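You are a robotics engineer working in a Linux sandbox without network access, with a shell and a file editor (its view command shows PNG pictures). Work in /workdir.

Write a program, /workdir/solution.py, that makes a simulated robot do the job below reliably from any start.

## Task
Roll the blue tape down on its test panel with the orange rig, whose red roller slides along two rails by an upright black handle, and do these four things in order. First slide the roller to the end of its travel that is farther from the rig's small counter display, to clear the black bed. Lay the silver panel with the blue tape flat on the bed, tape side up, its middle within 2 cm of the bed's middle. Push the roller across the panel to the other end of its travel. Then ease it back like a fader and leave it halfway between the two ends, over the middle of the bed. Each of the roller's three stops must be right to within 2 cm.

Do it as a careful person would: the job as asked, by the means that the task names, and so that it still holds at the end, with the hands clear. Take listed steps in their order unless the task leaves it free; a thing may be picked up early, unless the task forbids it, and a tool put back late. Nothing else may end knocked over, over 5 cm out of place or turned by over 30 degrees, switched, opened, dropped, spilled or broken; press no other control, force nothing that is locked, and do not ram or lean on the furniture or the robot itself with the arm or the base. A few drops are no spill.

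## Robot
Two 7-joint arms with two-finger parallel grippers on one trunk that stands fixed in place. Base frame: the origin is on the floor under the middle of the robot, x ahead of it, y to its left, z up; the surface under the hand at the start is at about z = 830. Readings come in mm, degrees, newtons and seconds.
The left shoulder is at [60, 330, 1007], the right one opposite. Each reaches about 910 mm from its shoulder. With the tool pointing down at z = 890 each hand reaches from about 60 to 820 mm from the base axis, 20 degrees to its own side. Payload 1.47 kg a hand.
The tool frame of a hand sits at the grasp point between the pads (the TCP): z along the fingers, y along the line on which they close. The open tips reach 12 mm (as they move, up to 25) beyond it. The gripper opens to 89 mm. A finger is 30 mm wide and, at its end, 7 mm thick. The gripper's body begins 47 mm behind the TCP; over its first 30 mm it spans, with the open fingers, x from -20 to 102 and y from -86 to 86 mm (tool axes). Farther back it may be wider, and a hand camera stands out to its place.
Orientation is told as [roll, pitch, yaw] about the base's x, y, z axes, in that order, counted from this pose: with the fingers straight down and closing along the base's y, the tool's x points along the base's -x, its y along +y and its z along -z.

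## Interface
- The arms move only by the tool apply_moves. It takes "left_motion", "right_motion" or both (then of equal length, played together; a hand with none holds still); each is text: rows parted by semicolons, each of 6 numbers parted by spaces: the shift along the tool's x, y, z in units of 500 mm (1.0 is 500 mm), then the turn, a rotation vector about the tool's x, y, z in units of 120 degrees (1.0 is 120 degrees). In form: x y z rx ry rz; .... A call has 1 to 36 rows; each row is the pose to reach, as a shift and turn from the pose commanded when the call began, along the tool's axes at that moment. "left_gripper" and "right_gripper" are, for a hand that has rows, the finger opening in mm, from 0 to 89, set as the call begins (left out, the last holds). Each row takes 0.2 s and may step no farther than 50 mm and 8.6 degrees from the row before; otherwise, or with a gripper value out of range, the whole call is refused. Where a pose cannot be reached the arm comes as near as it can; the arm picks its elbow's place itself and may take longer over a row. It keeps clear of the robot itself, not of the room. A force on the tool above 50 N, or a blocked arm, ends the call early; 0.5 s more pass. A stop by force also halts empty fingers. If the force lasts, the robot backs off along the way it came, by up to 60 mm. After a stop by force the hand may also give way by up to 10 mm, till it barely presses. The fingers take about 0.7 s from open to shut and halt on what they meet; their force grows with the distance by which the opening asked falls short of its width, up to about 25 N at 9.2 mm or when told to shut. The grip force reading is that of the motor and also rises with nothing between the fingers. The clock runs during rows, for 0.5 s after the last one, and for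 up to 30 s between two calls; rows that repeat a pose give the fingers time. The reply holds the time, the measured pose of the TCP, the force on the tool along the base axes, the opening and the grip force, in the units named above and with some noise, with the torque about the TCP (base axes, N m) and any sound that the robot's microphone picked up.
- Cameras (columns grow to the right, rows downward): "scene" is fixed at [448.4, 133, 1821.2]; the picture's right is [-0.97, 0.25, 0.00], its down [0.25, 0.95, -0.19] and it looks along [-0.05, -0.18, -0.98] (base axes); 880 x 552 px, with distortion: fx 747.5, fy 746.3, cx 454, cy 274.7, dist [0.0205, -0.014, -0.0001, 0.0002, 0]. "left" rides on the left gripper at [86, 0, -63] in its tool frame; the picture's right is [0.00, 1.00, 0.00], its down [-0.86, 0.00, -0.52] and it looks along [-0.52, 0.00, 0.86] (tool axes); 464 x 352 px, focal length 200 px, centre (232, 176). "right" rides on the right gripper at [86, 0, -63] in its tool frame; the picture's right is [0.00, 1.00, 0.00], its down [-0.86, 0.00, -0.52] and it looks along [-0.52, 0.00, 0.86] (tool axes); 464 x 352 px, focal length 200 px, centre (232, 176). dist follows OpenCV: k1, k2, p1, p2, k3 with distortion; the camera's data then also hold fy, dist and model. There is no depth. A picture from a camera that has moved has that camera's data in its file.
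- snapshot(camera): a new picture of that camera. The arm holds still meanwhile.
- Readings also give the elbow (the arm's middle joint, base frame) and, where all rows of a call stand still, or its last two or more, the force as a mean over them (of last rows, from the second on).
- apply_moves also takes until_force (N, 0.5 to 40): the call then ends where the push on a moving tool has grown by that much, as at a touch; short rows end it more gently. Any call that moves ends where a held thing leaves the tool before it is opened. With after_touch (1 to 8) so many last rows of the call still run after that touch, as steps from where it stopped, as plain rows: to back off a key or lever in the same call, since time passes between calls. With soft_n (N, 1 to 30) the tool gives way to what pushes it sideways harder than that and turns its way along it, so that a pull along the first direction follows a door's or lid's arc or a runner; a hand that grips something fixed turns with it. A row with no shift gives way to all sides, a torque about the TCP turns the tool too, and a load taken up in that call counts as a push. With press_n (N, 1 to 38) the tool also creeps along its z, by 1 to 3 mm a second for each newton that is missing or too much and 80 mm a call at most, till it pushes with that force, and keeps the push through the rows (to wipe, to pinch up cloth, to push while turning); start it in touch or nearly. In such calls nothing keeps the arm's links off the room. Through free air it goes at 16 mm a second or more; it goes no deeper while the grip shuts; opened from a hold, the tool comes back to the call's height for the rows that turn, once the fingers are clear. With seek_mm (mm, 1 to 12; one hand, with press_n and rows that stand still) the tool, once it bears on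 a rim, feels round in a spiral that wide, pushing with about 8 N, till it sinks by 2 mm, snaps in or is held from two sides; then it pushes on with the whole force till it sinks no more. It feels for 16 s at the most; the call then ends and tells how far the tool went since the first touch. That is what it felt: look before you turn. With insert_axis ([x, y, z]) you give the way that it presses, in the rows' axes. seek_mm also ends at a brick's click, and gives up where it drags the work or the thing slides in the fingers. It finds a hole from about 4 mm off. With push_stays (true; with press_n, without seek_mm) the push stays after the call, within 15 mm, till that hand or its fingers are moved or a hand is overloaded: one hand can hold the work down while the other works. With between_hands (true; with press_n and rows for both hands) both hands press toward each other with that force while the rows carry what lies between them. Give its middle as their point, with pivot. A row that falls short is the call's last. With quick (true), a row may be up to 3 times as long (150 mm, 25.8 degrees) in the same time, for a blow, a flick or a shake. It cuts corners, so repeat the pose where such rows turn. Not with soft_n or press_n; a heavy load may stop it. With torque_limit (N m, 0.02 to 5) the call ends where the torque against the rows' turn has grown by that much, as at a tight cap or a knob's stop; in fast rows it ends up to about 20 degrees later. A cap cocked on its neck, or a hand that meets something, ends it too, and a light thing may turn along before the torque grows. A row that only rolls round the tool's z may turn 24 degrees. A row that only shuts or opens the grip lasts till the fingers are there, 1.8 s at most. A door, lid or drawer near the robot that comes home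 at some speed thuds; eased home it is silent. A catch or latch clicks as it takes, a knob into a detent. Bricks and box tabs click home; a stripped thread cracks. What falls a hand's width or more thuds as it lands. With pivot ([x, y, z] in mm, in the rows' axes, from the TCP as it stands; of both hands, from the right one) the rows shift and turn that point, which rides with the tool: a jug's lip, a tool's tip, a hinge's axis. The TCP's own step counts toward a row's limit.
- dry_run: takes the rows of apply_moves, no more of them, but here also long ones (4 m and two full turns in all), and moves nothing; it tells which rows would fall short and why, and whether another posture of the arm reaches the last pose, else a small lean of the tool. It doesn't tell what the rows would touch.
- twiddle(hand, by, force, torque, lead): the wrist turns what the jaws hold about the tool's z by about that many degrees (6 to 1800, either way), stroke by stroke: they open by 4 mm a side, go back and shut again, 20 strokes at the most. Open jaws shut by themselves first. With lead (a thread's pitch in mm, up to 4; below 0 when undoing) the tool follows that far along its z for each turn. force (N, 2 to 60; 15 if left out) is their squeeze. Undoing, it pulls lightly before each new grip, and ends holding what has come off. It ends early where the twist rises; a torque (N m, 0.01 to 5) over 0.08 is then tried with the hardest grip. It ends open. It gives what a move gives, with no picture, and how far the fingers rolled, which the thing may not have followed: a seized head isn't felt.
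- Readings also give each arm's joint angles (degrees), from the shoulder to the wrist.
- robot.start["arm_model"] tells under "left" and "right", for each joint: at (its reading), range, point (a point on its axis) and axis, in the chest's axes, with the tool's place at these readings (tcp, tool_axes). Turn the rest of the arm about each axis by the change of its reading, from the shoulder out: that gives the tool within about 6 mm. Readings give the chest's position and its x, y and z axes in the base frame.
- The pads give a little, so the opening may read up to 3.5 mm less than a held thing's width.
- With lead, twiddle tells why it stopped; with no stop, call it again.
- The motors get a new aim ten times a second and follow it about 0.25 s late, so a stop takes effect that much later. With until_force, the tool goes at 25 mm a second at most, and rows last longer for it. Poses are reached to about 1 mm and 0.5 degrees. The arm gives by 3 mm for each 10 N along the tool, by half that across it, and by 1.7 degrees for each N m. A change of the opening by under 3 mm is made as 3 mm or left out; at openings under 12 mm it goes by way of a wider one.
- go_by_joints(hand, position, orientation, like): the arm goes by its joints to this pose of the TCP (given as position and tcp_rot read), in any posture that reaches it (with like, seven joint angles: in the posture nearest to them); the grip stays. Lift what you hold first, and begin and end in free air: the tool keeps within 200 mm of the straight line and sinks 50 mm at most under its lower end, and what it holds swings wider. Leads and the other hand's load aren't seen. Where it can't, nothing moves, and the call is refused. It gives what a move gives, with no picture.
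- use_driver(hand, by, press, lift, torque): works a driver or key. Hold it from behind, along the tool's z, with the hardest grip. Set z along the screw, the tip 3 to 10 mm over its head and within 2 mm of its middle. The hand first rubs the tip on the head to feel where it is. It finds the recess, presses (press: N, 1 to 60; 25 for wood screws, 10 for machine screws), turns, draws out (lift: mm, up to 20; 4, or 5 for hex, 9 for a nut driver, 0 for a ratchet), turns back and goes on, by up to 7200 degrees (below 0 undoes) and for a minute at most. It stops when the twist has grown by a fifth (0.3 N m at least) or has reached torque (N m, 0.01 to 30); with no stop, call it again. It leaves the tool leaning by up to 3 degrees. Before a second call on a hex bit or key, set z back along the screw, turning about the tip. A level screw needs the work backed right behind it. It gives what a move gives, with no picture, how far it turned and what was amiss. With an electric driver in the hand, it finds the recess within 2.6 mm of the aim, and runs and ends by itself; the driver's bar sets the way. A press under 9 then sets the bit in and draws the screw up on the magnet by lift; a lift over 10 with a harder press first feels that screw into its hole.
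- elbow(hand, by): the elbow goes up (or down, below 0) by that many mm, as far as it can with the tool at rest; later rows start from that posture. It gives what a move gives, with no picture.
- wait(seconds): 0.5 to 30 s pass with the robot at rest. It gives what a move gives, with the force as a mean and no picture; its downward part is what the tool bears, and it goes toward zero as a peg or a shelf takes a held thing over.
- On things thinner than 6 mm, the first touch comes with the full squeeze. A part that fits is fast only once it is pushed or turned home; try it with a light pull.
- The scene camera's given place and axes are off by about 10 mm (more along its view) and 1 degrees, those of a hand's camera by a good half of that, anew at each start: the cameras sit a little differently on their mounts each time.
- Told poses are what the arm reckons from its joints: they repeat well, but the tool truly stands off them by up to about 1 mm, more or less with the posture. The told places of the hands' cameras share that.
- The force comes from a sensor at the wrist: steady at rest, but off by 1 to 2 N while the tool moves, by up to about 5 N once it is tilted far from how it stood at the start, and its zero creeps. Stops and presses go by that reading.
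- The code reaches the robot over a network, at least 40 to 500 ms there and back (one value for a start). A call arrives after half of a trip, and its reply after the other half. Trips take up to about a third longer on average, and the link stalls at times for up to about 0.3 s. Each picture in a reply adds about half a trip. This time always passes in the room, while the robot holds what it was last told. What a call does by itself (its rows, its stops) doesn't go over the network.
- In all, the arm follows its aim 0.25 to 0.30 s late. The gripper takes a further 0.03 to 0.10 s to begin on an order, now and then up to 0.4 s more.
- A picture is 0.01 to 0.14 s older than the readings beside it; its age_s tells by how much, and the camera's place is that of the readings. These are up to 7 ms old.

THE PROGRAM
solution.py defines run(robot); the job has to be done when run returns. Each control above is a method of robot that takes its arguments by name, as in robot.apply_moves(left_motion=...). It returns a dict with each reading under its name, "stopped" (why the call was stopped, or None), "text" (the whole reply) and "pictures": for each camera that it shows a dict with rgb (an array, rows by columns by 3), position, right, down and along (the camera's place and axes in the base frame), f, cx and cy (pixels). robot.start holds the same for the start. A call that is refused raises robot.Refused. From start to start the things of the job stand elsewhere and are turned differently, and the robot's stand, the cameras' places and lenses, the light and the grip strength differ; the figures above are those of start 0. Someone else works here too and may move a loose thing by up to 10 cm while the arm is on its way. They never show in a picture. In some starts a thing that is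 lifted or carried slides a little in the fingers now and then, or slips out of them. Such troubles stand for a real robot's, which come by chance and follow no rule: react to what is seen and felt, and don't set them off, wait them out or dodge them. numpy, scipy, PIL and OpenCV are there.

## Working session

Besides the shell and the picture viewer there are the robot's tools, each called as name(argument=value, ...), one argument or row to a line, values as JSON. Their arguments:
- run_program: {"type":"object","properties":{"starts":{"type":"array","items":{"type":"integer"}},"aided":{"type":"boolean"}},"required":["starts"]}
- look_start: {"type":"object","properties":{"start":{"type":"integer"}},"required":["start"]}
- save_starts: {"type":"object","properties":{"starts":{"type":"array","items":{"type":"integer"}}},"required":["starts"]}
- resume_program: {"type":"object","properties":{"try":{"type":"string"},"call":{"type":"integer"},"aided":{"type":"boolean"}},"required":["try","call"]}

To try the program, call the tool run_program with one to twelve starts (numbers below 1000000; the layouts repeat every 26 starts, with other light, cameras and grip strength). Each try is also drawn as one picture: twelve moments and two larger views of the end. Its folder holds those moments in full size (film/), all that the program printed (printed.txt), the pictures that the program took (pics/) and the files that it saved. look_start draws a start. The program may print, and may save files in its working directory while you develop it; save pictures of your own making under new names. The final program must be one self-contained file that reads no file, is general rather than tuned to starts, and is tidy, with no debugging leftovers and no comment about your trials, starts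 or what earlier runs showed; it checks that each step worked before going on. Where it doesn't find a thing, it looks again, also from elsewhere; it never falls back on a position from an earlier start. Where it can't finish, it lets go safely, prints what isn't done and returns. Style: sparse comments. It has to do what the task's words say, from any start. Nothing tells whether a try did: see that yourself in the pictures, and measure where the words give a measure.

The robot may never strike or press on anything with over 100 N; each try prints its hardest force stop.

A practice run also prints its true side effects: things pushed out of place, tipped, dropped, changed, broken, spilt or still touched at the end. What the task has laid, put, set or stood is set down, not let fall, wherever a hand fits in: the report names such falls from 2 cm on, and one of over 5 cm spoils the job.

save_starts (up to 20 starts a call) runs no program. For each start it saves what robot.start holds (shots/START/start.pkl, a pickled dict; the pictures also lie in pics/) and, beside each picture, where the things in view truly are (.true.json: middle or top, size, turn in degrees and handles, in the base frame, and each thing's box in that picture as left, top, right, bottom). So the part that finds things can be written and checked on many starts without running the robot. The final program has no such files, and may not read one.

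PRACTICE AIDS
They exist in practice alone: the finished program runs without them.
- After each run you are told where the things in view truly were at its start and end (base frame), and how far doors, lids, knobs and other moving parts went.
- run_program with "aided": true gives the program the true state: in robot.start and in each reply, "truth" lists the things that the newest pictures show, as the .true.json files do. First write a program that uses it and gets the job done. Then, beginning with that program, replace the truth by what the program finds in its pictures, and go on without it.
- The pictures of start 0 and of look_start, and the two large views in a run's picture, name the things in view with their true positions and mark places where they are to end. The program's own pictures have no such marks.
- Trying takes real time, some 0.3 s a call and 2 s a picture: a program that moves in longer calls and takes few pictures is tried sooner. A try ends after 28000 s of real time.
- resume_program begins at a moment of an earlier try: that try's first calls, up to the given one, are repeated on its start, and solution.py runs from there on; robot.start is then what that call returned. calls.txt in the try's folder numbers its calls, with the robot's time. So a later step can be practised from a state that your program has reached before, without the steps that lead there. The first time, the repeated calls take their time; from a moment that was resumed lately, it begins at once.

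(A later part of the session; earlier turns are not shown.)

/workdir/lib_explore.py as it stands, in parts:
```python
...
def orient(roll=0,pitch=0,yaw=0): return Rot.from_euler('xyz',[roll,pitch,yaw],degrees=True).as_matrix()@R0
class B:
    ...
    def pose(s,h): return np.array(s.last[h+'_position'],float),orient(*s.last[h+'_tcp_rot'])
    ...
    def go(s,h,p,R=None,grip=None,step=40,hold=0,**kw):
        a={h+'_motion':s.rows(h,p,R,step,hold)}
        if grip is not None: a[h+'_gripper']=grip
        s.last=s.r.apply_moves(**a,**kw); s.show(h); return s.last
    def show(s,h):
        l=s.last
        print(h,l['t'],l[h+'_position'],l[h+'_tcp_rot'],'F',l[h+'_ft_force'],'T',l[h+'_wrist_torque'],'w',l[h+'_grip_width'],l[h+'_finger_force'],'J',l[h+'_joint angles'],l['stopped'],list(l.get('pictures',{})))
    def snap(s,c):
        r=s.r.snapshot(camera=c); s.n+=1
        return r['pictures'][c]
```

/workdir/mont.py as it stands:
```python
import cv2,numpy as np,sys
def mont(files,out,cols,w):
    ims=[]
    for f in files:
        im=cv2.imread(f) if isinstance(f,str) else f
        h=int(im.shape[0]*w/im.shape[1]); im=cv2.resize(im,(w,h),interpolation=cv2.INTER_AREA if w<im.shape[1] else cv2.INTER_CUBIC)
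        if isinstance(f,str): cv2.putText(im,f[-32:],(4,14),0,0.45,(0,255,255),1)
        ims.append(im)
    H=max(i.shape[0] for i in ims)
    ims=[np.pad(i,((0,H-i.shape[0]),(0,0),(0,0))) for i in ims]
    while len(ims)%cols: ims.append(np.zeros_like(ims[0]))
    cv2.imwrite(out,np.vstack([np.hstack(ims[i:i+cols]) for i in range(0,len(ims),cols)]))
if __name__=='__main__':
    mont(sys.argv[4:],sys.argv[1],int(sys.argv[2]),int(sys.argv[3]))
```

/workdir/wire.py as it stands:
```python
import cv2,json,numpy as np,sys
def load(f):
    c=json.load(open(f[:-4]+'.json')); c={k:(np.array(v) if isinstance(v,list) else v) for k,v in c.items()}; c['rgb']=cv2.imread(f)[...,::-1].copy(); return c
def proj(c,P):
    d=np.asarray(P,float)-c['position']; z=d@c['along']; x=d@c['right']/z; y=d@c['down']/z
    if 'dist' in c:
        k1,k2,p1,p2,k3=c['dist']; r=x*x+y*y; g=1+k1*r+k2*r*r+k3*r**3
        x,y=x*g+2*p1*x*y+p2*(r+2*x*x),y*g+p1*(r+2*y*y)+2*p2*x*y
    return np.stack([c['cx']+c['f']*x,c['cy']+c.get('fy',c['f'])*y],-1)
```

View /workdir/my/z1.png

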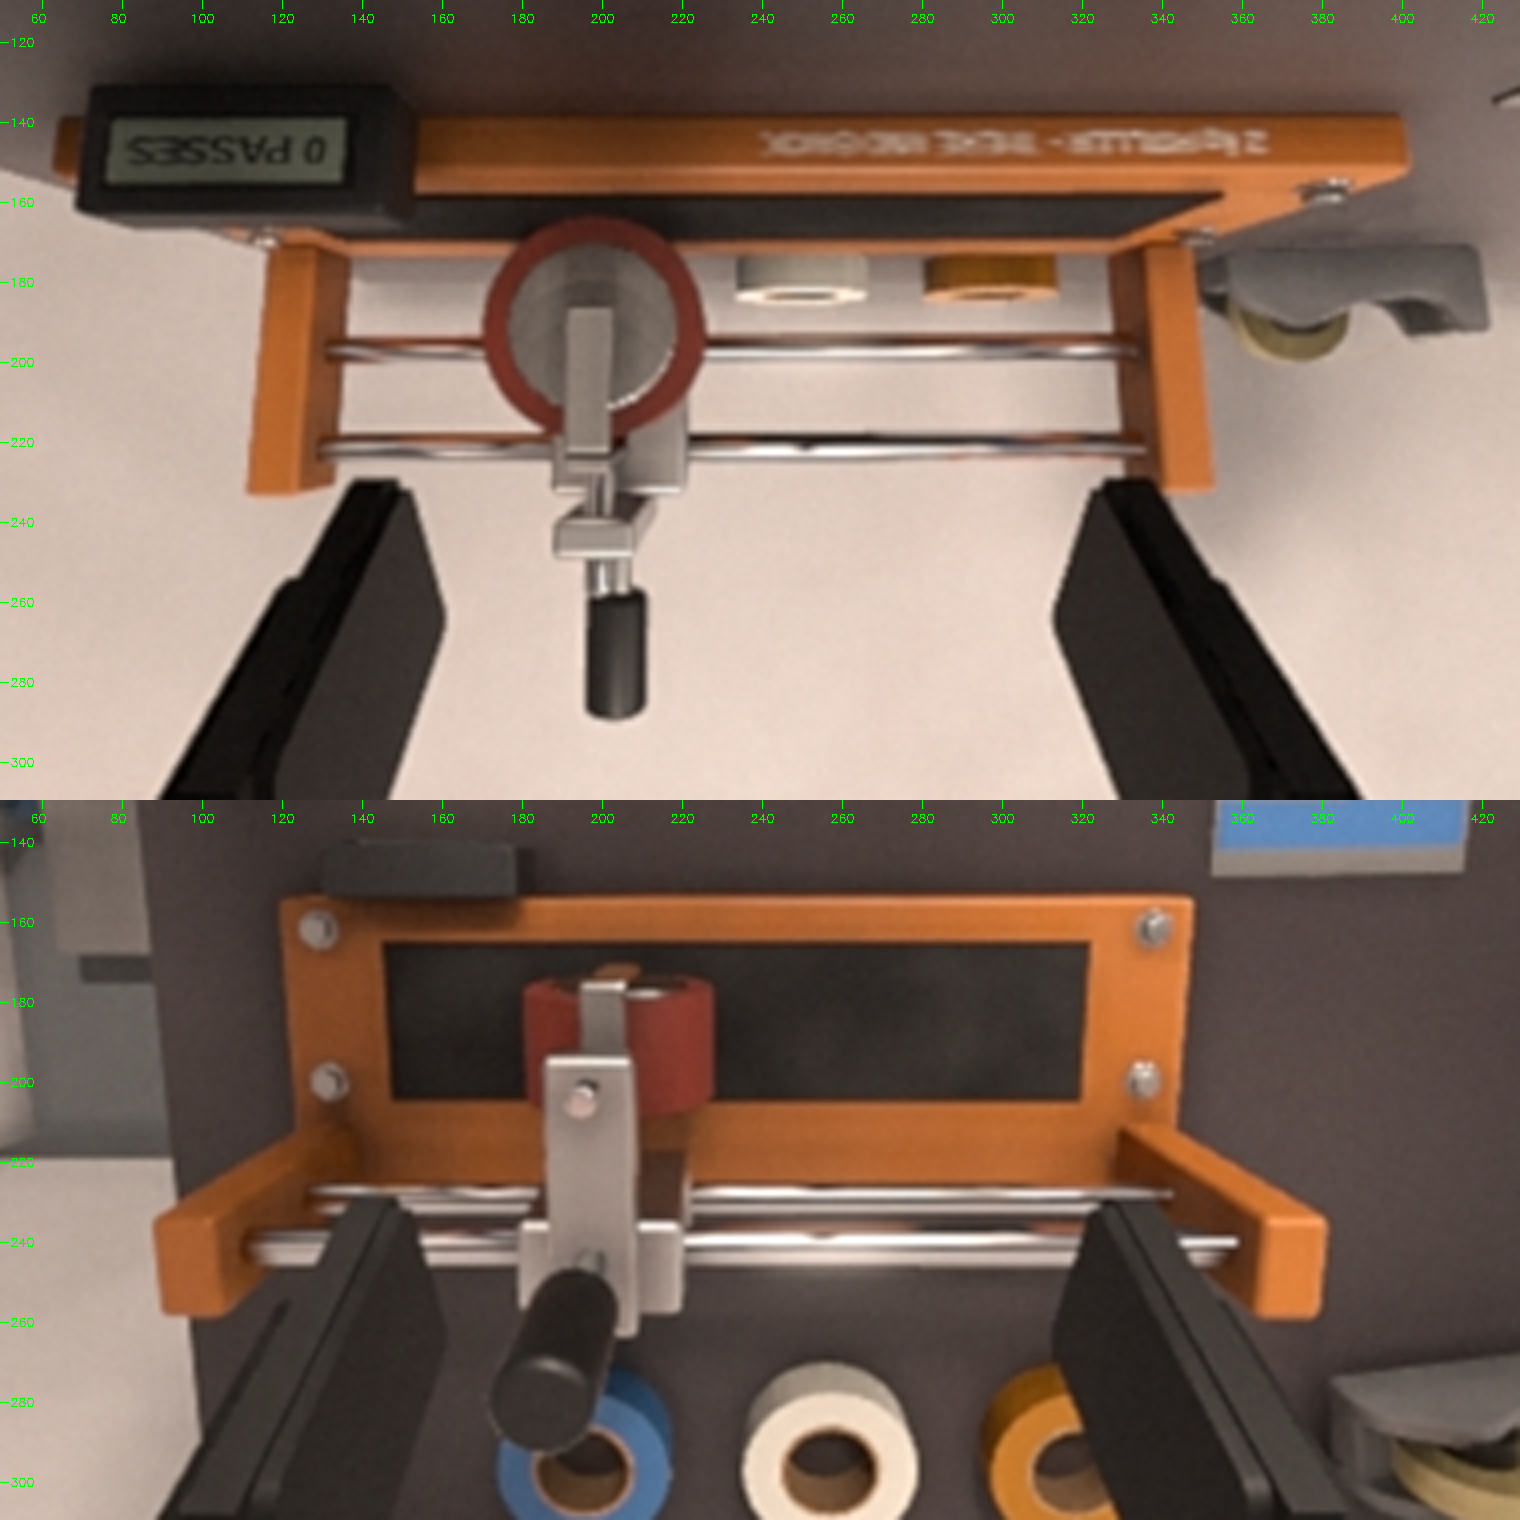

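View /workdir/my/z2.png

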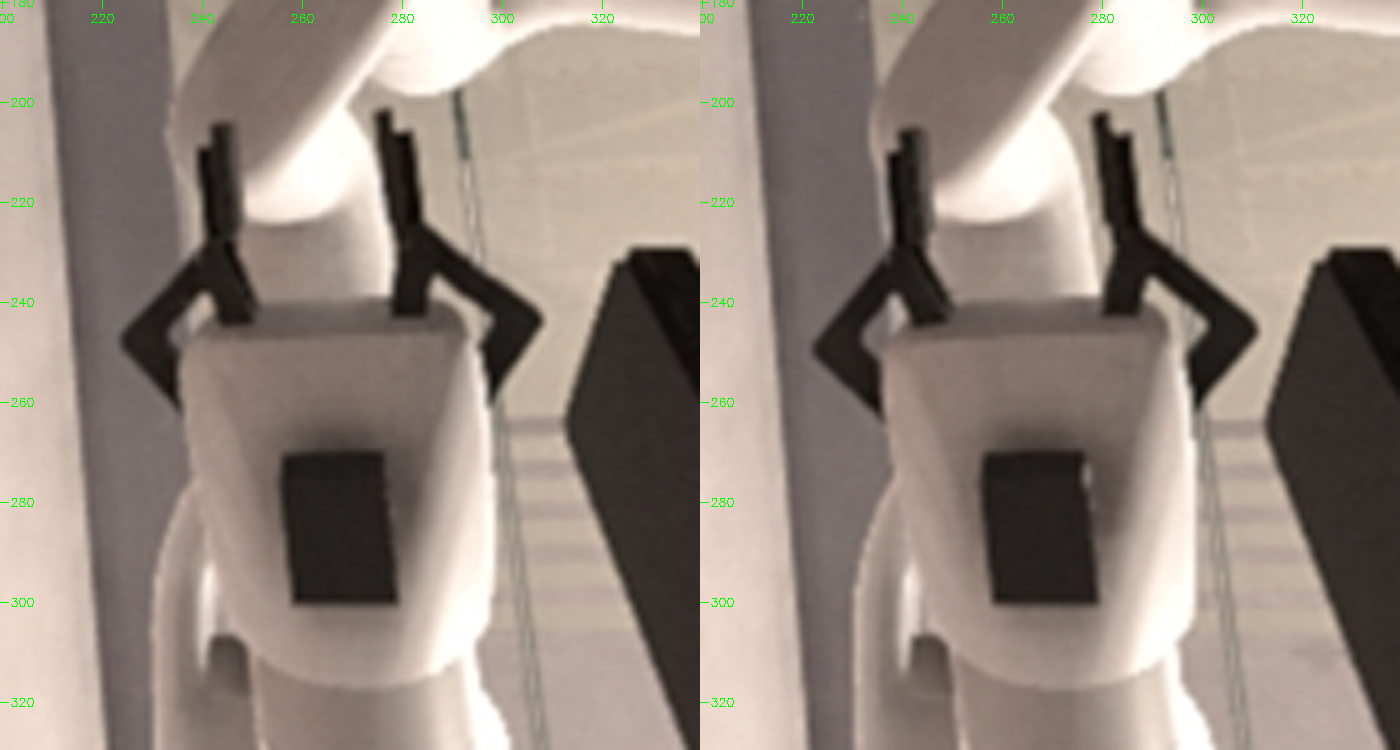

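```bash
cd /workdir; cat > tri.py <<'E'
from wire import *
P='runs/003_start0/pics/'
a=load(P+'009_right.png'); b=load(P+'013_right.png'); g=load(P+'028_right.png'); g2=load(P+'030_right.png'); g3=load(P+'032_right.png')
def ray(c,u,v):
    d=c['along']+c['right']*(u-c['cx'])/c['f']+c['down']*(v-c['cy'])/c['f']; return d/np.linalg.norm(d)
def tri(*obs):
    A=np.zeros((3,3));y=np.zeros(3)
    for c,u,v in obs:
        d=ray(c,u,v);M=np.eye(3)-np.outer(d,d);A+=M;y+=M@c['position']
    X=np.linalg.solve(A,y); return (X-[530,-130,0]).round(1),[np.round(proj(c,X)-(u,v),1).tolist() for c,u,v in obs]
def onp(c,u,v,ax,val):
    d=ray(c,u,v); return (c['position']+d*(val-c['position'][ax])/d[ax])
print('bed near +y',tri((a,356,157),(b,321.8,164.3)))
print('bed far +y',tri((a,327,169),(b,319.5,204.3)))
print('bed far -y',tri((a,136,169),(b,147,204.2)))
print('bed near -y',onp(b,145,164.5,2,855)-[530,-130,0])
print('plate near +y',tri((a,401.5,151),(b,347.7,154.5)))
print('plate near -y',tri((a,62.5,152),(b,119.5,155)))
print('post top near +y out',tri((a,352.7,232),(b,381,234)))
print('post top near +y in',tri((a,340,232),(b,365,233.5)))
print('post top near -y out',tri((a,111,232.5),(b,88,234)))
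print('rail top',tri((a,260,220.8),(b,265,241.3)))
print('rail low',tri((a,260,196.3),(b,263,229.3)))
print('arm near end top +y',tri((a,208,248.5),(b,207.5,193.5)))
print('arm near end top -y',tri((a,187.7,248.5),(b,185.7,193.5)))
print('handle top',onp(a,203.5,288,0,590),onp(a,203.5,257,0,590),onp(a,196,280,0,590),onp(a,211,280,0,590))
print('handle top',onp(b,185.5,280,0,590),onp(b,172.3,280,0,590),onp(b,199,280,0,590))
print('counter',tri((a,68,162),(b,129.5,144)),tri((a,144,162),(b,179,144)))
for c,pts in [(g,[(244,204),(276,201.5),(223.3,247.5),(307.7,243.5),(240,226),(285,224),(236,248),(293,245)]),(g2,[(241.5,205),(279.5,202),(221.5,249),(311,245)])]:
    for u,v in pts: print(u,v,(onp(c,u,v,1,199.6)-[400.6,199.6,1049.9]).round(1))
E
python3 tri.py
```

```text
bed near +y (array([-34.1, 170.3, 856.7]), [[-1.8, -0.3], [1.2, -0.5]])
bed far +y (array([ 43.6, 168.5, 859.2]), [[-0.4, -0.1], [0.4, -0.1]])
bed far -y (array([  44.2, -166.7,  857.6]), [[0.5, -0.1], [-0.4, -0.1]])
bed near -y [ -32.54491724 -165.8939012   855.        ]
plate near +y (array([-52.3, 218.7, 853.5]), [[-1.7, -0.3], [1.0, -0.5]])
plate near -y (array([ -51.3, -215.8,  852.9]), [[1.7, -0.3], [-0.9, -0.5]])
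post top near +y out (array([ 53.8, 208.8, 968.1]), [[-0.9, -0.4], [1.1, -0.3]])
post top near +y in (array([ 53.2, 186.5, 968. ]), [[-0.8, -0.3], [1.0, -0.3]])
post top near -y out (array([  54.9, -206.1,  966.5]), [[1.4, -0.6], [-1.7, -0.5]])
rail top (array([ 74.2,  50.9, 950.1]), [[-1.0, -0.1], [1.3, -0.1]])
rail low (array([ 74.8,  53.4, 905.2]), [[-0.3, -0.0], [0.4, -0.0]])
arm near end top +y (array([ -7. , -32.6, 982.6]), [[0.5, -0.1], [-0.6, -0.1]])
arm near end top -y (array([ -7.1, -61. , 982.3]), [[0.8, -0.2], [-0.8, -0.2]])
handle top [ 590.         -177.56082853 1059.84355733] [ 590.         -178.39610627 1009.94809915] [ 590.         -190.50879019 1047.09840691] [ 590.         -165.03344574 1047.25695829]
handle top [ 590.         -174.77228027 1057.92681641] [ 590.         -187.43954626 1057.97194084] [ 590.         -161.81738304 1057.88066736]
counter (array([ -72.6, -187.6,  870.6]), [[3.5, -0.8], [-1.8, -1.0]]) (array([-72. , -99. , 871.1]), [[3.2, -0.5], [-1.9, -0.7]])
244 204 [ 27.2   0.  -17. ]
276 201.5 [-29.7   0.  -16.4]
223.3 247.5 [72.7  0.  57.3]
307.7 243.5 [-73.3   0.   57.7]
240 226 [38.4  0.  21.3]
285 224 [-40.3   0.   23.2]
236 248 [49.5  0.  59.3]
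293 245 [-49.3   0.   59. ]
241.5 205 [ 32.4   0.  -15.3]
279.5 202 [-35.    0.  -14.8]
221.5 249 [76.8  0.  60.1]
311 245 [-77.7   0.   60.5]
```

```bash
cd /workdir; cat lib_explore.py > solution.py; cat >> solution.py <<'E'
def run(robot):
    b=B(robot)
    T={t['name']:t for t in robot.start['truth']}
    bed=np.array(T['roll-down rig bed']['top']); h=np.array(T['roll-down rig handle']['handles'][0]); P=np.array(T['taped test panel']['centre'])
    b.go('left',[380,250,1150],orient(yaw=90))
    Rh=orient(pitch=-30); z=Rh[:,2]
    b.go('right',h+[0,0,5]-z*90,Rh); b.snap('right')
    b.go('right',h+[0,0,5],Rh,until_force=8); b.snap('right')
    b.go('right',h+[0,0,5],Rh,grip=0,hold=2); b.snap('right')
    for i in range(8):
        p,_=b.pose('right')
        r=b.go('right',[h[0],p[1]+30,h[2]+5],Rh,until_force=15)
        if r['stopped']: print(r['text']); break
    b.go('right',b.pose('right')[0]+[0,-3,0],Rh)
    b.go('right',b.pose('right')[0],Rh,grip=70,hold=2)
    b.go('right',b.pose('right')[0]-z*90,Rh)
    b.go('right',[350,-380,1150],orient())
    Rp=orient(yaw=90)
    for w in [89,75,60,50,30,0]:
        b.go('left',[P[0],P[1]+130,870],Rp,grip=w,hold=3)
        r=b.go('left',[P[0],P[1]+130,825],Rp,until_force=3,step=10)
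        b.last=robot.wait(seconds=0.5); b.show('left')
    print(r['text'])
    b.go('left',[P[0],P[1],950],Rp,grip=89); b.snap('left')
    b.go('left',[P[0],P[1],880],Rp,grip=70); b.snap('left')
E
```

```text
(no output)
```

run_program(
  starts=[0],
  aided=true,
)

```text
start 0: the program ran to its end; ended at 57 s after 39 calls; force stops 0; side effects: none; picture: runs/004_start0/film.png
truly, at the start (base frame, mm): roll-down rig handle middle [593.0, -180.0, 947.0], slid to 170.0 (shut 0.0, open 240.0); taped test panel middle [434.0, 169.0, 831.0], turned -89.0 degrees; roll-down rig bed top [530.0, -130.0, 855.0], turned -90.0 degrees; roll-down rig fork middle [530.0, -180.0, 937.0], slid to -0.0 (shut 0.0, open 12.0); roll-down rig roller middle [530.0, -180.0, 897.0], turned to -0.0 degrees (shut 0.0, open 360.0)
truly, at the end (base frame, mm): roll-down rig handle middle [593.0, -11.0, 947.0], slid to 1.2 (shut 0.0, open 240.0); taped test panel middle [434.0, 169.0, 831.0], turned -89.0 degrees; roll-down rig bed top [530.0, -130.0, 855.0], turned -90.0 degrees; roll-down rig roller middle [530.0, -11.0, 897.0], turned to -0.0 degrees (shut 0.0, open 360.0); roll-down rig fork middle [530.0, -11.0, 937.0], slid to -0.0 (shut 0.0, open 12.0); first goods-in bench drawer middle [490.0, 275.0, 659.0], slid to 0.0 (shut 0.0, open 360.0); tape dispenser middle [750.0, 270.0, 866.0], turned -82.0 degrees; taped test panel middle [543.0, 500.0, 831.0], turned -90.0 degrees; tape roll middle [770.0, 50.0, 842.0], turned -95.0 degrees; second goods-in bench drawer middle [490.0, -175.0, 659.0], slid to 0.0 (shut 0.0, open 360.0); tape roll middle [770.0, -80.0, 842.0], turned -90.0 degrees
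truly, parts that move: roll-down rig handle slides from 0 (shut) to 240 (open) mm: 170 at the start, -0 to 170 on the way, 1.2 at the end; roll-down rig fork slides from 0 (shut) to 12 (open) mm: -0 at the start, -0 to -0 on the way, -0 at the end; roll-down rig roller turns from 0 (shut) to 360 (open) degrees: -0 at the start, -0 to -0 on the way, -0 at the end; second goods-in bench drawer slides from 0 (shut) to 360 (open) mm: 0 at the start, 0 to 0 on the way, 0 at the end; first goods-in bench drawer slides from 0 (shut) to 360 (open) mm: 0 at the start, 0 to 0 on the way, 0 at the end
 -7.5, -3.1, 145.8, -1.1, 41.7, -84.3] None []
left 47.8 [434.5, 298.9, 869.9] [0.2, 0.2, 90.0] F [0.1, -0.2, 0.0] T [0.03, 0.01, -0.01] w 30.0 0.1 J [8.0, -9.5, -3.3, 144.5, -0.5, 45.1, -84.9] None []
left 49.4 [433.8, 298.9, 855.2] [0.2, 0.1, 90.0] F [0.3, -0.2, 0.3] T [0.03, 0.05, 0.0] w 30.0 0.1 J [8.0, -7.7, -3.3, 145.6, -0.5, 42.3, -84.9] stopped in row 3 (left hand): the force on the tool changed by as much as was asked; the commanded pose now lies on the row's line, as far along as the tool got []
left 50.5 [434.0, 298.9, 855.2] [0.2, 0.1, 90.0] F [0.0, 0.0, 0.8] T [0.03, 0.06, 0.01] w 30.0 0.0 J [8.0, -7.7, -3.4, 145.6, -0.4, 42.2, -85.0] None []
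left 51.9 [433.9, 298.8, 869.9] [-0.3, 0.3, 90.0] F [-0.3, 0.0, 0.0] T [0.0, -0.04, 0.0] w 0.0 20.1 J [8.0, -9.9, -3.4, 145.1, -0.5, 44.4, -85.0] None []
left 53.4 [434.5, 298.9, 854.5] [-0.3, 0.2, 90.0] F [0.4, -0.1, 0.0] T [0.0, 0.04, 0.01] w 0.0 19.8 J [8.0, -7.8, -3.4, 146.0, -0.4, 41.5, -85.0] stopped in row 3 (left hand): the force on the tool changed by as much as was asked; the commanded pose now lies on the row's line, as far along as the tool got []
left 54.5 [434.4, 298.9, 854.5] [-0.3, 0.3, 90.0] F [0.3, -0.1, 0.2] T [0.02, 0.03, 0.01] w 0.0 20.7 J [8.0, -7.8, -3.4, 146.0, -0.3, 41.5, -85.1] None []
t: 53.4
left_position: [434.5, 298.9, 854.5]
left_tcp_rot: [-0.3, 0.2, 90.0]
left_ft_force: [0.4, -0.1, 0.0]
left_wrist_torque: [0.0, 0.04, 0.01]
left_grip_width: 0.0
left_finger_force: 19.8
left_joint angles: [8.0, -7.8, -3.4, 146.0, -0.4, 41.5, -85.0]
left_elbow: [71.9, 331.1, 1304.0]
right_position: [349.8, -380.3, 1151.2]
right_tcp_rot: [0.0, 0.0, -0.2]
right_ft_force: [-0.1, 0.0, 0.1]
right_wrist_torque: [-0.02, -0.02, 0.0]
right_grip_width: 69.8
right_finger_force: 0.0
right_joint angles: [64.7, -51.8, -37.0, 113.3, -30.1, 109.4, -150.9]
right_elbow: [0.9, -528.0, 1221.1]
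left joints allow a turn about the tool's z of: [90.0, -260.0]
chest position: [-0.2, -0.1, 1007.1]
chest axes: [[1.0, 0.0, 0.0], [0.0, 1.0, 0.0], [0.0, 0.0, 1.0]]
stopped in row 3 (left hand): the force on the tool changed by as much as was asked; the commanded pose now lies on the row's line, as far along as the tool got
left 56.1 [433.6, 168.3, 949.2] [0.2, -0.4, 90.1] F [0.1, 0.3, -0.4] T [-0.03, 0.02, -0.01] w 88.9 0.1 J [15.9, -10.5, 7.3, 131.1, 1.2, 59.7, -67.4] None []
left 57.2 [434.6, 169.4, 880.1] [0.2, 0.1, 90.1] F [0.5, 0.0, 0.4] T [0.0, 0.07, 0.0] w 69.8 0.0 J [15.8, -4.7, 7.3, 137.6, 1.1, 47.3, -67.6] None []
```

```bash
cd /workdir; grep -E '^(left|right) [0-9]' runs/004_start0/printed.txt | sed 's/ J \[[^]]*\]//' | cut -c1-170; python3 mont.py my/m1.png 3 560 $(ls runs/004_start0/pics/0*[0-9]_{right,left}.png | grep -v 000_)
```

```text
left 3.0 [379.6, 249.8, 1149.8] [-0.1, 0.2, 90.1] F [-0.4, -0.1, 0.5] T [0.03, -0.06, -0.01] w 88.9 0.1 None []
right 5.0 [545.3, -180.7, 1113.5] [-0.3, -29.6, 0.0] F [-0.2, -0.6, 0.3] T [0.08, -0.01, 0.07] w 88.9 0.1 None []
right 9.3 [590.6, -179.2, 1035.9] [0.1, -30.3, 0.1] F [-0.1, -0.1, 0.0] T [-0.01, -0.01, 0.02] w 88.9 0.1 None []
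right 10.6 [589.7, -179.7, 1034.3] [0.1, -30.3, 0.1] F [-0.1, -0.6, 0.2] T [0.09, 0.06, 0.15] w 28.1 25.1 None []
right 12.5 [590.0, -148.9, 1034.4] [0.2, -29.6, 0.0] F [-3.0, -1.2, 0.0] T [0.03, 0.01, -0.07] w 28.1 25.1 None []
right 14.3 [589.9, -120.0, 1034.5] [0.1, -30.0, -0.2] F [-2.0, -2.3, -0.8] T [0.13, 0.05, 0.2] w 28.1 24.5 None []
right 16.1 [590.0, -89.5, 1034.2] [0.1, -30.0, -0.3] F [-2.5, -1.7, -1.5] T [-0.02, 0.07, -0.09] w 28.1 25.1 None []
right 17.9 [590.0, -59.9, 1034.5] [0.0, -30.2, -0.2] F [-3.6, -1.8, -2.2] T [0.07, 0.06, -0.26] w 28.1 24.8 None []
right 19.7 [590.1, -29.1, 1034.6] [-0.1, -30.0, -0.1] F [-2.8, -1.1, -3.6] T [0.05, 0.08, -0.17] w 28.1 25.1 None []
right 21.7 [590.2, -10.1, 1034.5] [-0.4, -29.9, 0.3] F [-3.0, -4.0, -2.0] T [0.24, 0.04, 0.28] w 28.1 24.7 stopped in row 1 (right hand): the force on the tool changed by
right 22.5 [590.2, -10.9, 1034.7] [0.0, -29.9, 0.4] F [-2.2, 0.9, -2.8] T [-0.05, -0.02, -0.14] w 28.1 24.4 None []
right 23.7 [590.2, -12.3, 1037.4] [0.3, -30.2, -0.2] F [0.0, -0.5, -0.2] T [0.06, 0.0, 0.05] w 69.8 0.0 None []
right 25.1 [544.9, -12.1, 1114.7] [-0.1, -30.2, 0.1] F [-0.2, -0.7, -0.2] T [0.1, -0.02, 0.05] w 69.8 0.0 None []
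right 27.9 [349.6, -380.4, 1151.1] [0.2, -0.1, -0.2] F [-0.4, 0.2, 0.1] T [-0.03, -0.05, -0.01] w 69.8 0.0 None []
left 30.7 [433.4, 298.9, 869.9] [-0.1, 0.2, 90.0] F [0.0, -0.1, 0.0] T [0.01, 0.0, 0.0] w 88.9 0.1 None []
left 32.8 [434.9, 299.4, 842.3] [-0.1, 0.1, 90.0] F [-0.2, 0.3, 0.8] T [-0.02, 0.0, 0.0] w 88.9 0.1 stopped in row 4 (left hand): the force on the tool changed by as much
left 33.8 [434.8, 299.4, 842.4] [-0.1, 0.2, 90.0] F [0.0, 0.2, 0.6] T [-0.03, -0.03, 0.01] w 88.9 0.0 None []
left 35.2 [433.9, 298.9, 869.9] [0.0, -0.3, 90.0] F [0.1, 0.1, 0.0] T [-0.02, 0.02, 0.0] w 74.9 0.0 None []
left 37.1 [433.6, 298.9, 847.4] [0.0, -0.3, 90.0] F [-0.3, 0.2, 1.1] T [-0.01, -0.03, 0.01] w 74.9 0.1 stopped in row 4 (left hand): the force on the tool changed by as m
left 38.2 [433.6, 298.9, 847.5] [0.0, -0.3, 90.0] F [-0.1, 0.2, 0.4] T [-0.03, 0.01, 0.01] w 74.9 0.1 None []
left 39.5 [434.3, 299.0, 869.9] [0.1, 0.2, 90.0] F [0.1, -0.1, 0.2] T [0.01, 0.03, 0.0] w 60.1 0.2 None []
left 41.3 [434.8, 298.8, 851.2] [0.1, 0.1, 90.0] F [-0.5, 0.0, 1.5] T [0.05, -0.04, 0.01] w 60.1 0.1 stopped in row 3 (left hand): the force on the tool changed by as muc
left 42.3 [433.9, 299.3, 851.2] [0.1, 0.2, 90.0] F [-0.5, -0.5, 0.2] T [0.07, -0.05, 0.0] w 60.1 0.1 None []
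left 43.7 [434.1, 299.0, 869.8] [0.0, -0.3, 90.0] F [-0.1, -0.1, 0.1] T [0.02, -0.02, 0.0] w 49.9 0.1 None []
left 45.4 [433.9, 298.9, 852.9] [0.0, -0.3, 90.0] F [-0.2, 0.3, 1.1] T [0.0, 0.01, 0.01] w 49.9 0.0 stopped in row 3 (left hand): the force on the tool changed by as much
left 46.4 [433.9, 298.8, 852.9] [0.0, -0.3, 90.0] F [0.1, -0.1, 0.7] T [0.04, 0.02, 0.01] w 49.9 0.0 None []
left 47.8 [434.5, 298.9, 869.9] [0.2, 0.2, 90.0] F [0.1, -0.2, 0.0] T [0.03, 0.01, -0.01] w 30.0 0.1 None []
left 49.4 [433.8, 298.9, 855.2] [0.2, 0.1, 90.0] F [0.3, -0.2, 0.3] T [0.03, 0.05, 0.0] w 30.0 0.1 stopped in row 3 (left hand): the force on the tool changed by as much 
left 50.5 [434.0, 298.9, 855.2] [0.2, 0.1, 90.0] F [0.0, 0.0, 0.8] T [0.03, 0.06, 0.01] w 30.0 0.0 None []
left 51.9 [433.9, 298.8, 869.9] [-0.3, 0.3, 90.0] F [-0.3, 0.0, 0.0] T [0.0, -0.04, 0.0] w 0.0 20.1 None []
left 53.4 [434.5, 298.9, 854.5] [-0.3, 0.2, 90.0] F [0.4, -0.1, 0.0] T [0.0, 0.04, 0.01] w 0.0 19.8 stopped in row 3 (left hand): the force on the tool changed by as much
left 54.5 [434.4, 298.9, 854.5] [-0.3, 0.3, 90.0] F [0.3, -0.1, 0.2] T [0.02, 0.03, 0.01] w 0.0 20.7 None []
left 56.1 [433.6, 168.3, 949.2] [0.2, -0.4, 90.1] F [0.1, 0.3, -0.4] T [-0.03, 0.02, -0.01] w 88.9 0.1 None []
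left 57.2 [434.6, 169.4, 880.1] [0.2, 0.1, 90.1] F [0.5, 0.0, 0.4] T [0.0, 0.07, 0.0] w 69.8 0.0 None []
```

View /workdir/my/m1.png

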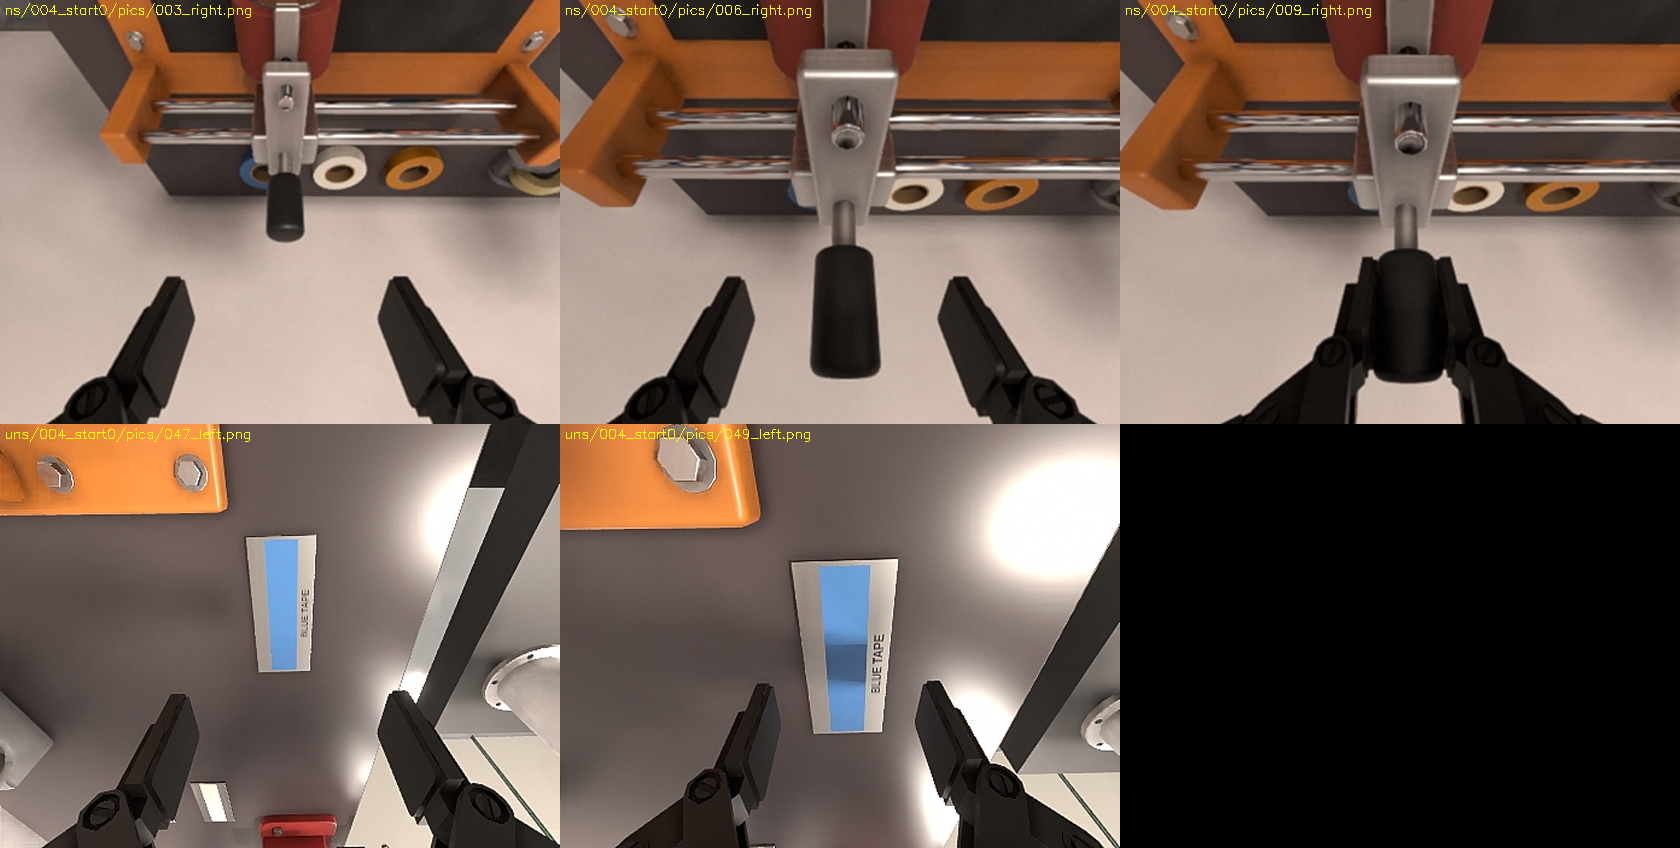

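View /workdir/runs/004_start0/film.png

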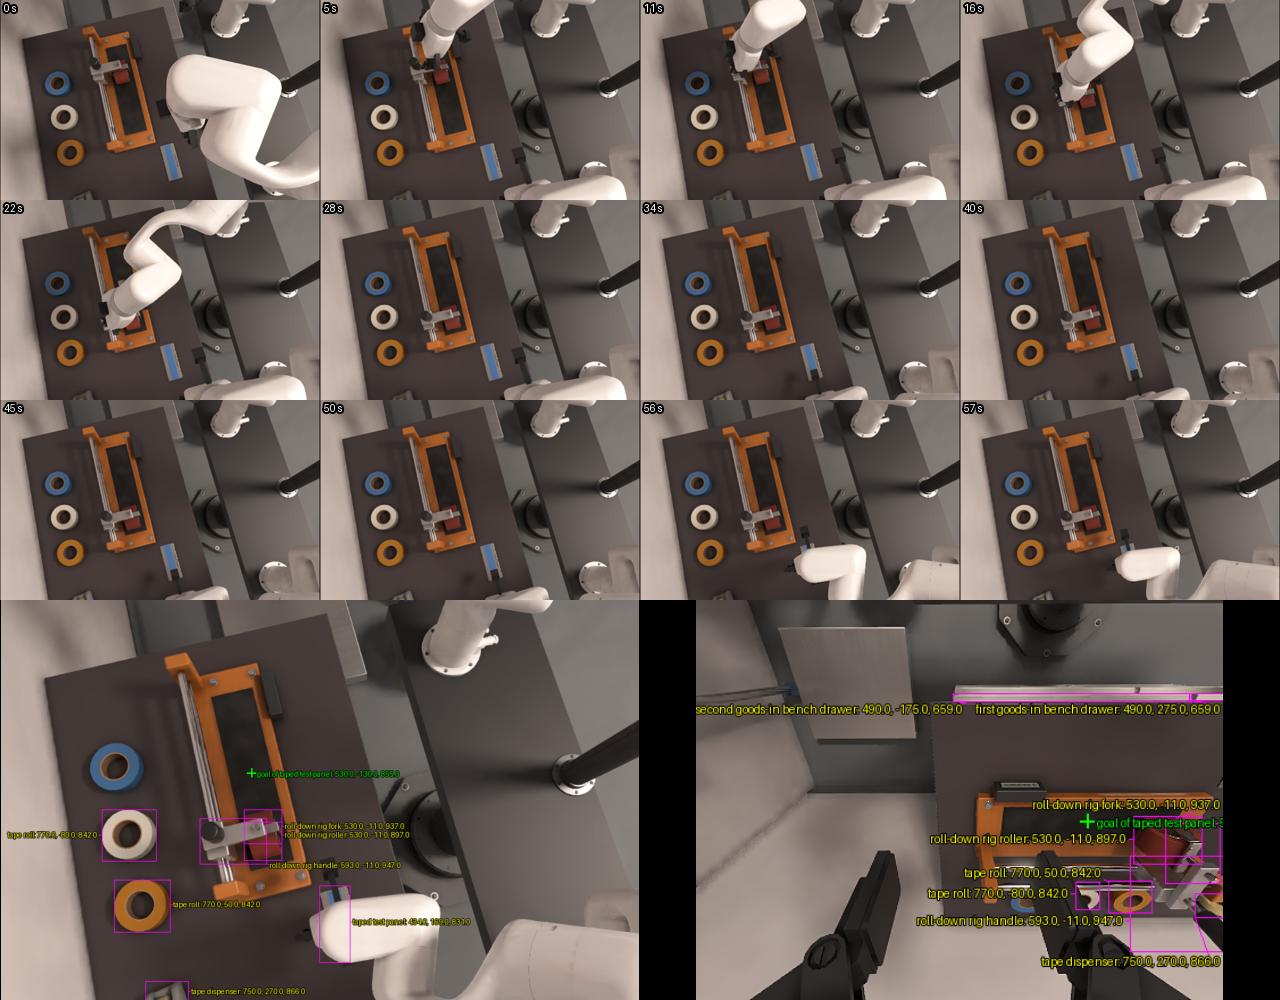

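```bash
cd /workdir; cat lib_explore.py > solution.py; cat >> solution.py <<'E'
def run(robot):
    b=B(robot)
    bed=np.array([530,-130,855.]); P=np.array([434,169,831.])
    def tl(a): return Rot.from_euler('y',-a,degrees=True).as_matrix()@orient(yaw=90)
    b.go('left',[400,169,900],tl(0),grip=58)
    b.go('left',[400,-130,900],tl(0))
    for a,hs in [(0,[3,12,20]),(8,[3,12]),(12,[3,12]),(16,[3,12])]:
        for h in hs:
            R=tl(a); tip=lambda x:bed+[x,0,h+36*np.sin(np.radians(a))]-R[:,2]*21.6
            b.go('left',tip(-35),R)
            r=b.go('left',tip(25),R,until_force=3)
            p,Rm=b.pose('left'); print('RES tilt',a,'h',h,'tip offset',(p+Rm[:,2]*21.6-bed).round(1),r['left_ft_force'])
            b.go('left',tip(-35),R)
    b.go('left',[400,-130,900],tl(0))
    b.go('left',[400,169,900],tl(0),grip=64)
    Rp=orient(yaw=91)
    b.go('left',[434,169,865],Rp)
    b.go('left',[434,169,840],Rp,until_force=3,step=10); b.snap('left')
    p,_=b.pose('left')
    b.go('left',p+[0,0,3.2],None,hold=1)
    b.go('left',b.pose('left')[0],None,grip=0,hold=2); b.snap('left')
    b.go('left',b.pose('left')[0]+[0,0,12],None,step=4,hold=2); b.snap('left')
    b.go('left',[405,169,866],tl(0),step=20)
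    b.go('left',[405,-130,866],tl(0),step=25); b.snap('left')
    b.go('left',[405,-130,890],tl(0),step=20)
    b.go('left',[495,-130,890],tl(0),step=20); b.snap('left')
    R=tl(13); c=bed+[-0.6,0,25*np.sin(np.radians(13))]-R[:,2]*23.3
    b.go('left',c+[-15,0,8],R,step=10)
    b.go('left',c+[0,0,6],R,until_force=4); b.snap('left')
    b.go('left',c+[0,0,-6],R,until_force=3,step=4)
    r=b.go('left',b.pose('left')[0],None,grip=58,hold=2); print(r['text']); b.snap('left')
    b.go('left',c+[-8,0,12],R,step=5)
    b.go('left',c+[-80,0,80],tl(0)); b.snap('left')
    b.go('left',[380,250,1100],tl(0))
    Rh=orient(pitch=-30); z=Rh[:,2]; h=np.array([590,-11,1035.])
    b.go('right',h-z*90,Rh); b.go('right',h,Rh); b.go('right',h,Rh,grip=0,hold=2)
    for i in range(14):
        p,_=b.pose('right')
        r=b.go('right',[590,p[1]-20,1035],Rh,until_force=25)
        if r['stopped']: print(r['text']); break
    b.go('right',[590,-130,1035],Rh,until_force=25)
    b.go('right',b.pose('right')[0],Rh,grip=70,hold=2)
    b.go('right',b.pose('right')[0]-z*90,Rh)
    b.go('right',[400,-130,1100],orient()); b.snap('right')
    b.go('right',[380,-230,980],orient(pitch=-20)); b.snap('right')
E
tail -8 runs/004_start0/calls.txt
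```

```text
32 50.5 s wait
33 51.9 s apply_moves
34 53.4 s apply_moves
35 54.5 s wait
36 56.1 s apply_moves
37 56.2 s snapshot
38 57.2 s apply_moves
39 57.2 s snapshot
```

resume_program(
  try="004_start0",
  call=39,
)

```text
start 0: the program ran to its end; ended at 166 s after 78 calls; force stops 0; side effects: none; picture: runs/005_start0/film.png
truly, at the start (base frame, mm): roll-down rig handle middle [593.0, -180.0, 947.0], slid to 170.0 (shut 0.0, open 240.0); taped test panel middle [434.0, 169.0, 831.0], turned -89.0 degrees; roll-down rig bed top [530.0, -130.0, 855.0], turned -90.0 degrees; roll-down rig fork middle [530.0, -180.0, 937.0], slid to -0.0 (shut 0.0, open 12.0); roll-down rig roller middle [530.0, -180.0, 897.0], turned to -0.0 degrees (shut 0.0, open 360.0)
truly, at the end (base frame, mm): roll-down rig handle middle [593.0, -130.0, 947.0], slid to 120.1 (shut 0.0, open 240.0); taped test panel middle [530.0, -129.0, 856.0], turned -90.0 degrees; roll-down rig bed top [530.0, -130.0, 855.0], turned -90.0 degrees; roll-down rig fork middle [530.0, -130.0, 938.0], slid to 1.1 (shut 0.0, open 12.0); roll-down rig roller middle [530.0, -130.0, 898.0], turned to 113.1 degrees (shut 0.0, open 360.0); second goods-in bench drawer middle [490.0, -175.0, 659.0], slid to 0.0 (shut 0.0, open 360.0); tape roll middle [770.0, -210.0, 842.0], turned -85.0 degrees; tape roll middle [770.0, -80.0, 842.0], turned -90.0 degrees; tape dispenser middle [750.0, 270.0, 866.0], turned -82.0 degrees
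truly, parts that move: roll-down rig handle slides from 0 (shut) to 240 (open) mm: 170 at the start, -0 to 240 on the way, 120.1 at the end; roll-down rig fork slides from 0 (shut) to 12 (open) mm: -0 at the start, -0 to 1.1 on the way, 1.1 at the end; roll-down rig roller turns from 0 (shut) to 360 (open) degrees: -0 at the start, -0 to 214.6 on the way, 113.1 at the end; second goods-in bench drawer slides from 0 (shut) to 360 (open) mm: 0 at the start, 0 to 0 on the way, 0 at the end; first goods-in bench drawer slides from 0 (shut) to 360 (open) mm: 0 at the start, 0 to 0 on the way, 0 at the end
, 0.25, 0.11] w 28.1 25.2 J [71.0, -10.9, -53.8, 123.0, -27.9, 37.3, -145.7] None []
right 152.5 [589.4, -229.7, 1034.9] [0.1, -30.4, -0.3] F [-11.4, 0.9, 2.3] T [-0.09, 0.23, 0.03] w 28.1 25.2 J [69.2, -13.1, -54.0, 124.6, -29.8, 36.4, -146.6] None []
right 153.9 [589.9, -250.2, 1034.9] [0.1, -29.8, -0.2] F [-12.3, 1.0, 3.1] T [0.03, 0.24, -0.1] w 28.1 25.2 J [68.3, -14.5, -55.3, 124.9, -29.5, 36.8, -149.4] None []
right 155.6 [590.2, -250.5, 1034.8] [0.6, -30.2, 1.1] F [-0.1, 2.1, -0.1] T [0.0, -0.01, 0.03] w 28.1 24.7 J [68.4, -15.3, -55.8, 125.6, -29.0, 35.7, -151.4] stopped in row 1 (right hand): the force on the tool changed by as much as was asked; the commanded pose now lies on the row's line, as far along as the tool got []
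t: 155.6
left_position: [379.9, 250.0, 1098.8]
left_tcp_rot: [0.3, 0.1, 90.1]
left_ft_force: [-0.1, 0.1, 0.0]
left_wrist_torque: [-0.02, -0.03, 0.01]
left_grip_width: 57.7
left_finger_force: 0.0
left_joint angles: [13.0, -28.1, 0.7, 121.8, 0.5, 86.7, -76.3]
left_elbow: [-30.1, 350.0, 1290.0]
right_position: [590.2, -250.5, 1034.8]
right_tcp_rot: [0.6, -30.2, 1.1]
right_ft_force: [-0.1, 2.1, -0.1]
right_wrist_torque: [0.0, -0.01, 0.03]
right_grip_width: 28.1
right_finger_force: 24.7
right_joint angles: [68.4, -15.3, -55.8, 125.6, -29.0, 35.7, -151.4]
right_elbow: [82.2, -390.9, 1297.0]
right joints allow a turn about the tool's z of: [340.0, -40.0]
chest position: [-0.2, -0.1, 1007.1]
chest axes: [[1.0, 0.0, 0.0], [0.0, 1.0, -0.0001], [0.0, 0.0001, 1.0]]
stopped in row 1 (right hand): the force on the tool changed by as much as was asked; the commanded pose now lies on the row's line, as far along as the tool got
right 161.1 [590.2, -130.7, 1034.8] [0.2, -30.2, 0.1] F [1.1, -2.6, 0.4] T [0.14, -0.01, 0.22] w 28.1 25.1 J [72.8, -2.5, -48.7, 118.1, -22.2, 37.4, -141.9] None []
right 162.2 [589.8, -130.3, 1034.9] [-0.3, -29.8, -0.2] F [-0.4, -0.5, -0.1] T [0.05, -0.05, 0.04] w 69.8 0.0 J [72.8, -2.0, -48.6, 117.5, -22.2, 38.4, -141.4] None []
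right 163.4 [545.0, -131.2, 1112.5] [0.3, -30.1, -0.3] F [-0.2, 0.0, 0.0] T [0.02, 0.01, 0.01] w 69.8 0.1 J [74.9, -15.9, -42.3, 114.7, -32.1, 54.2, -134.7] None []
right 164.8 [399.9, -129.2, 1101.1] [-0.2, -0.2, 0.0] F [-0.7, 0.4, -0.6] T [-0.03, -0.09, -0.01] w 69.8 0.1 J [79.2, -21.7, -38.8, 110.9, -13.7, 86.4, -136.6] None []
right 166.3 [379.8, -229.9, 979.3] [0.2, -19.6, -0.2] F [0.1, -0.1, -0.3] T [0.02, 0.02, 0.01] w 69.8 0.0 J [60.1, -50.6, -32.9, 154.0, -41.9, 60.3, -127.8] None []
```

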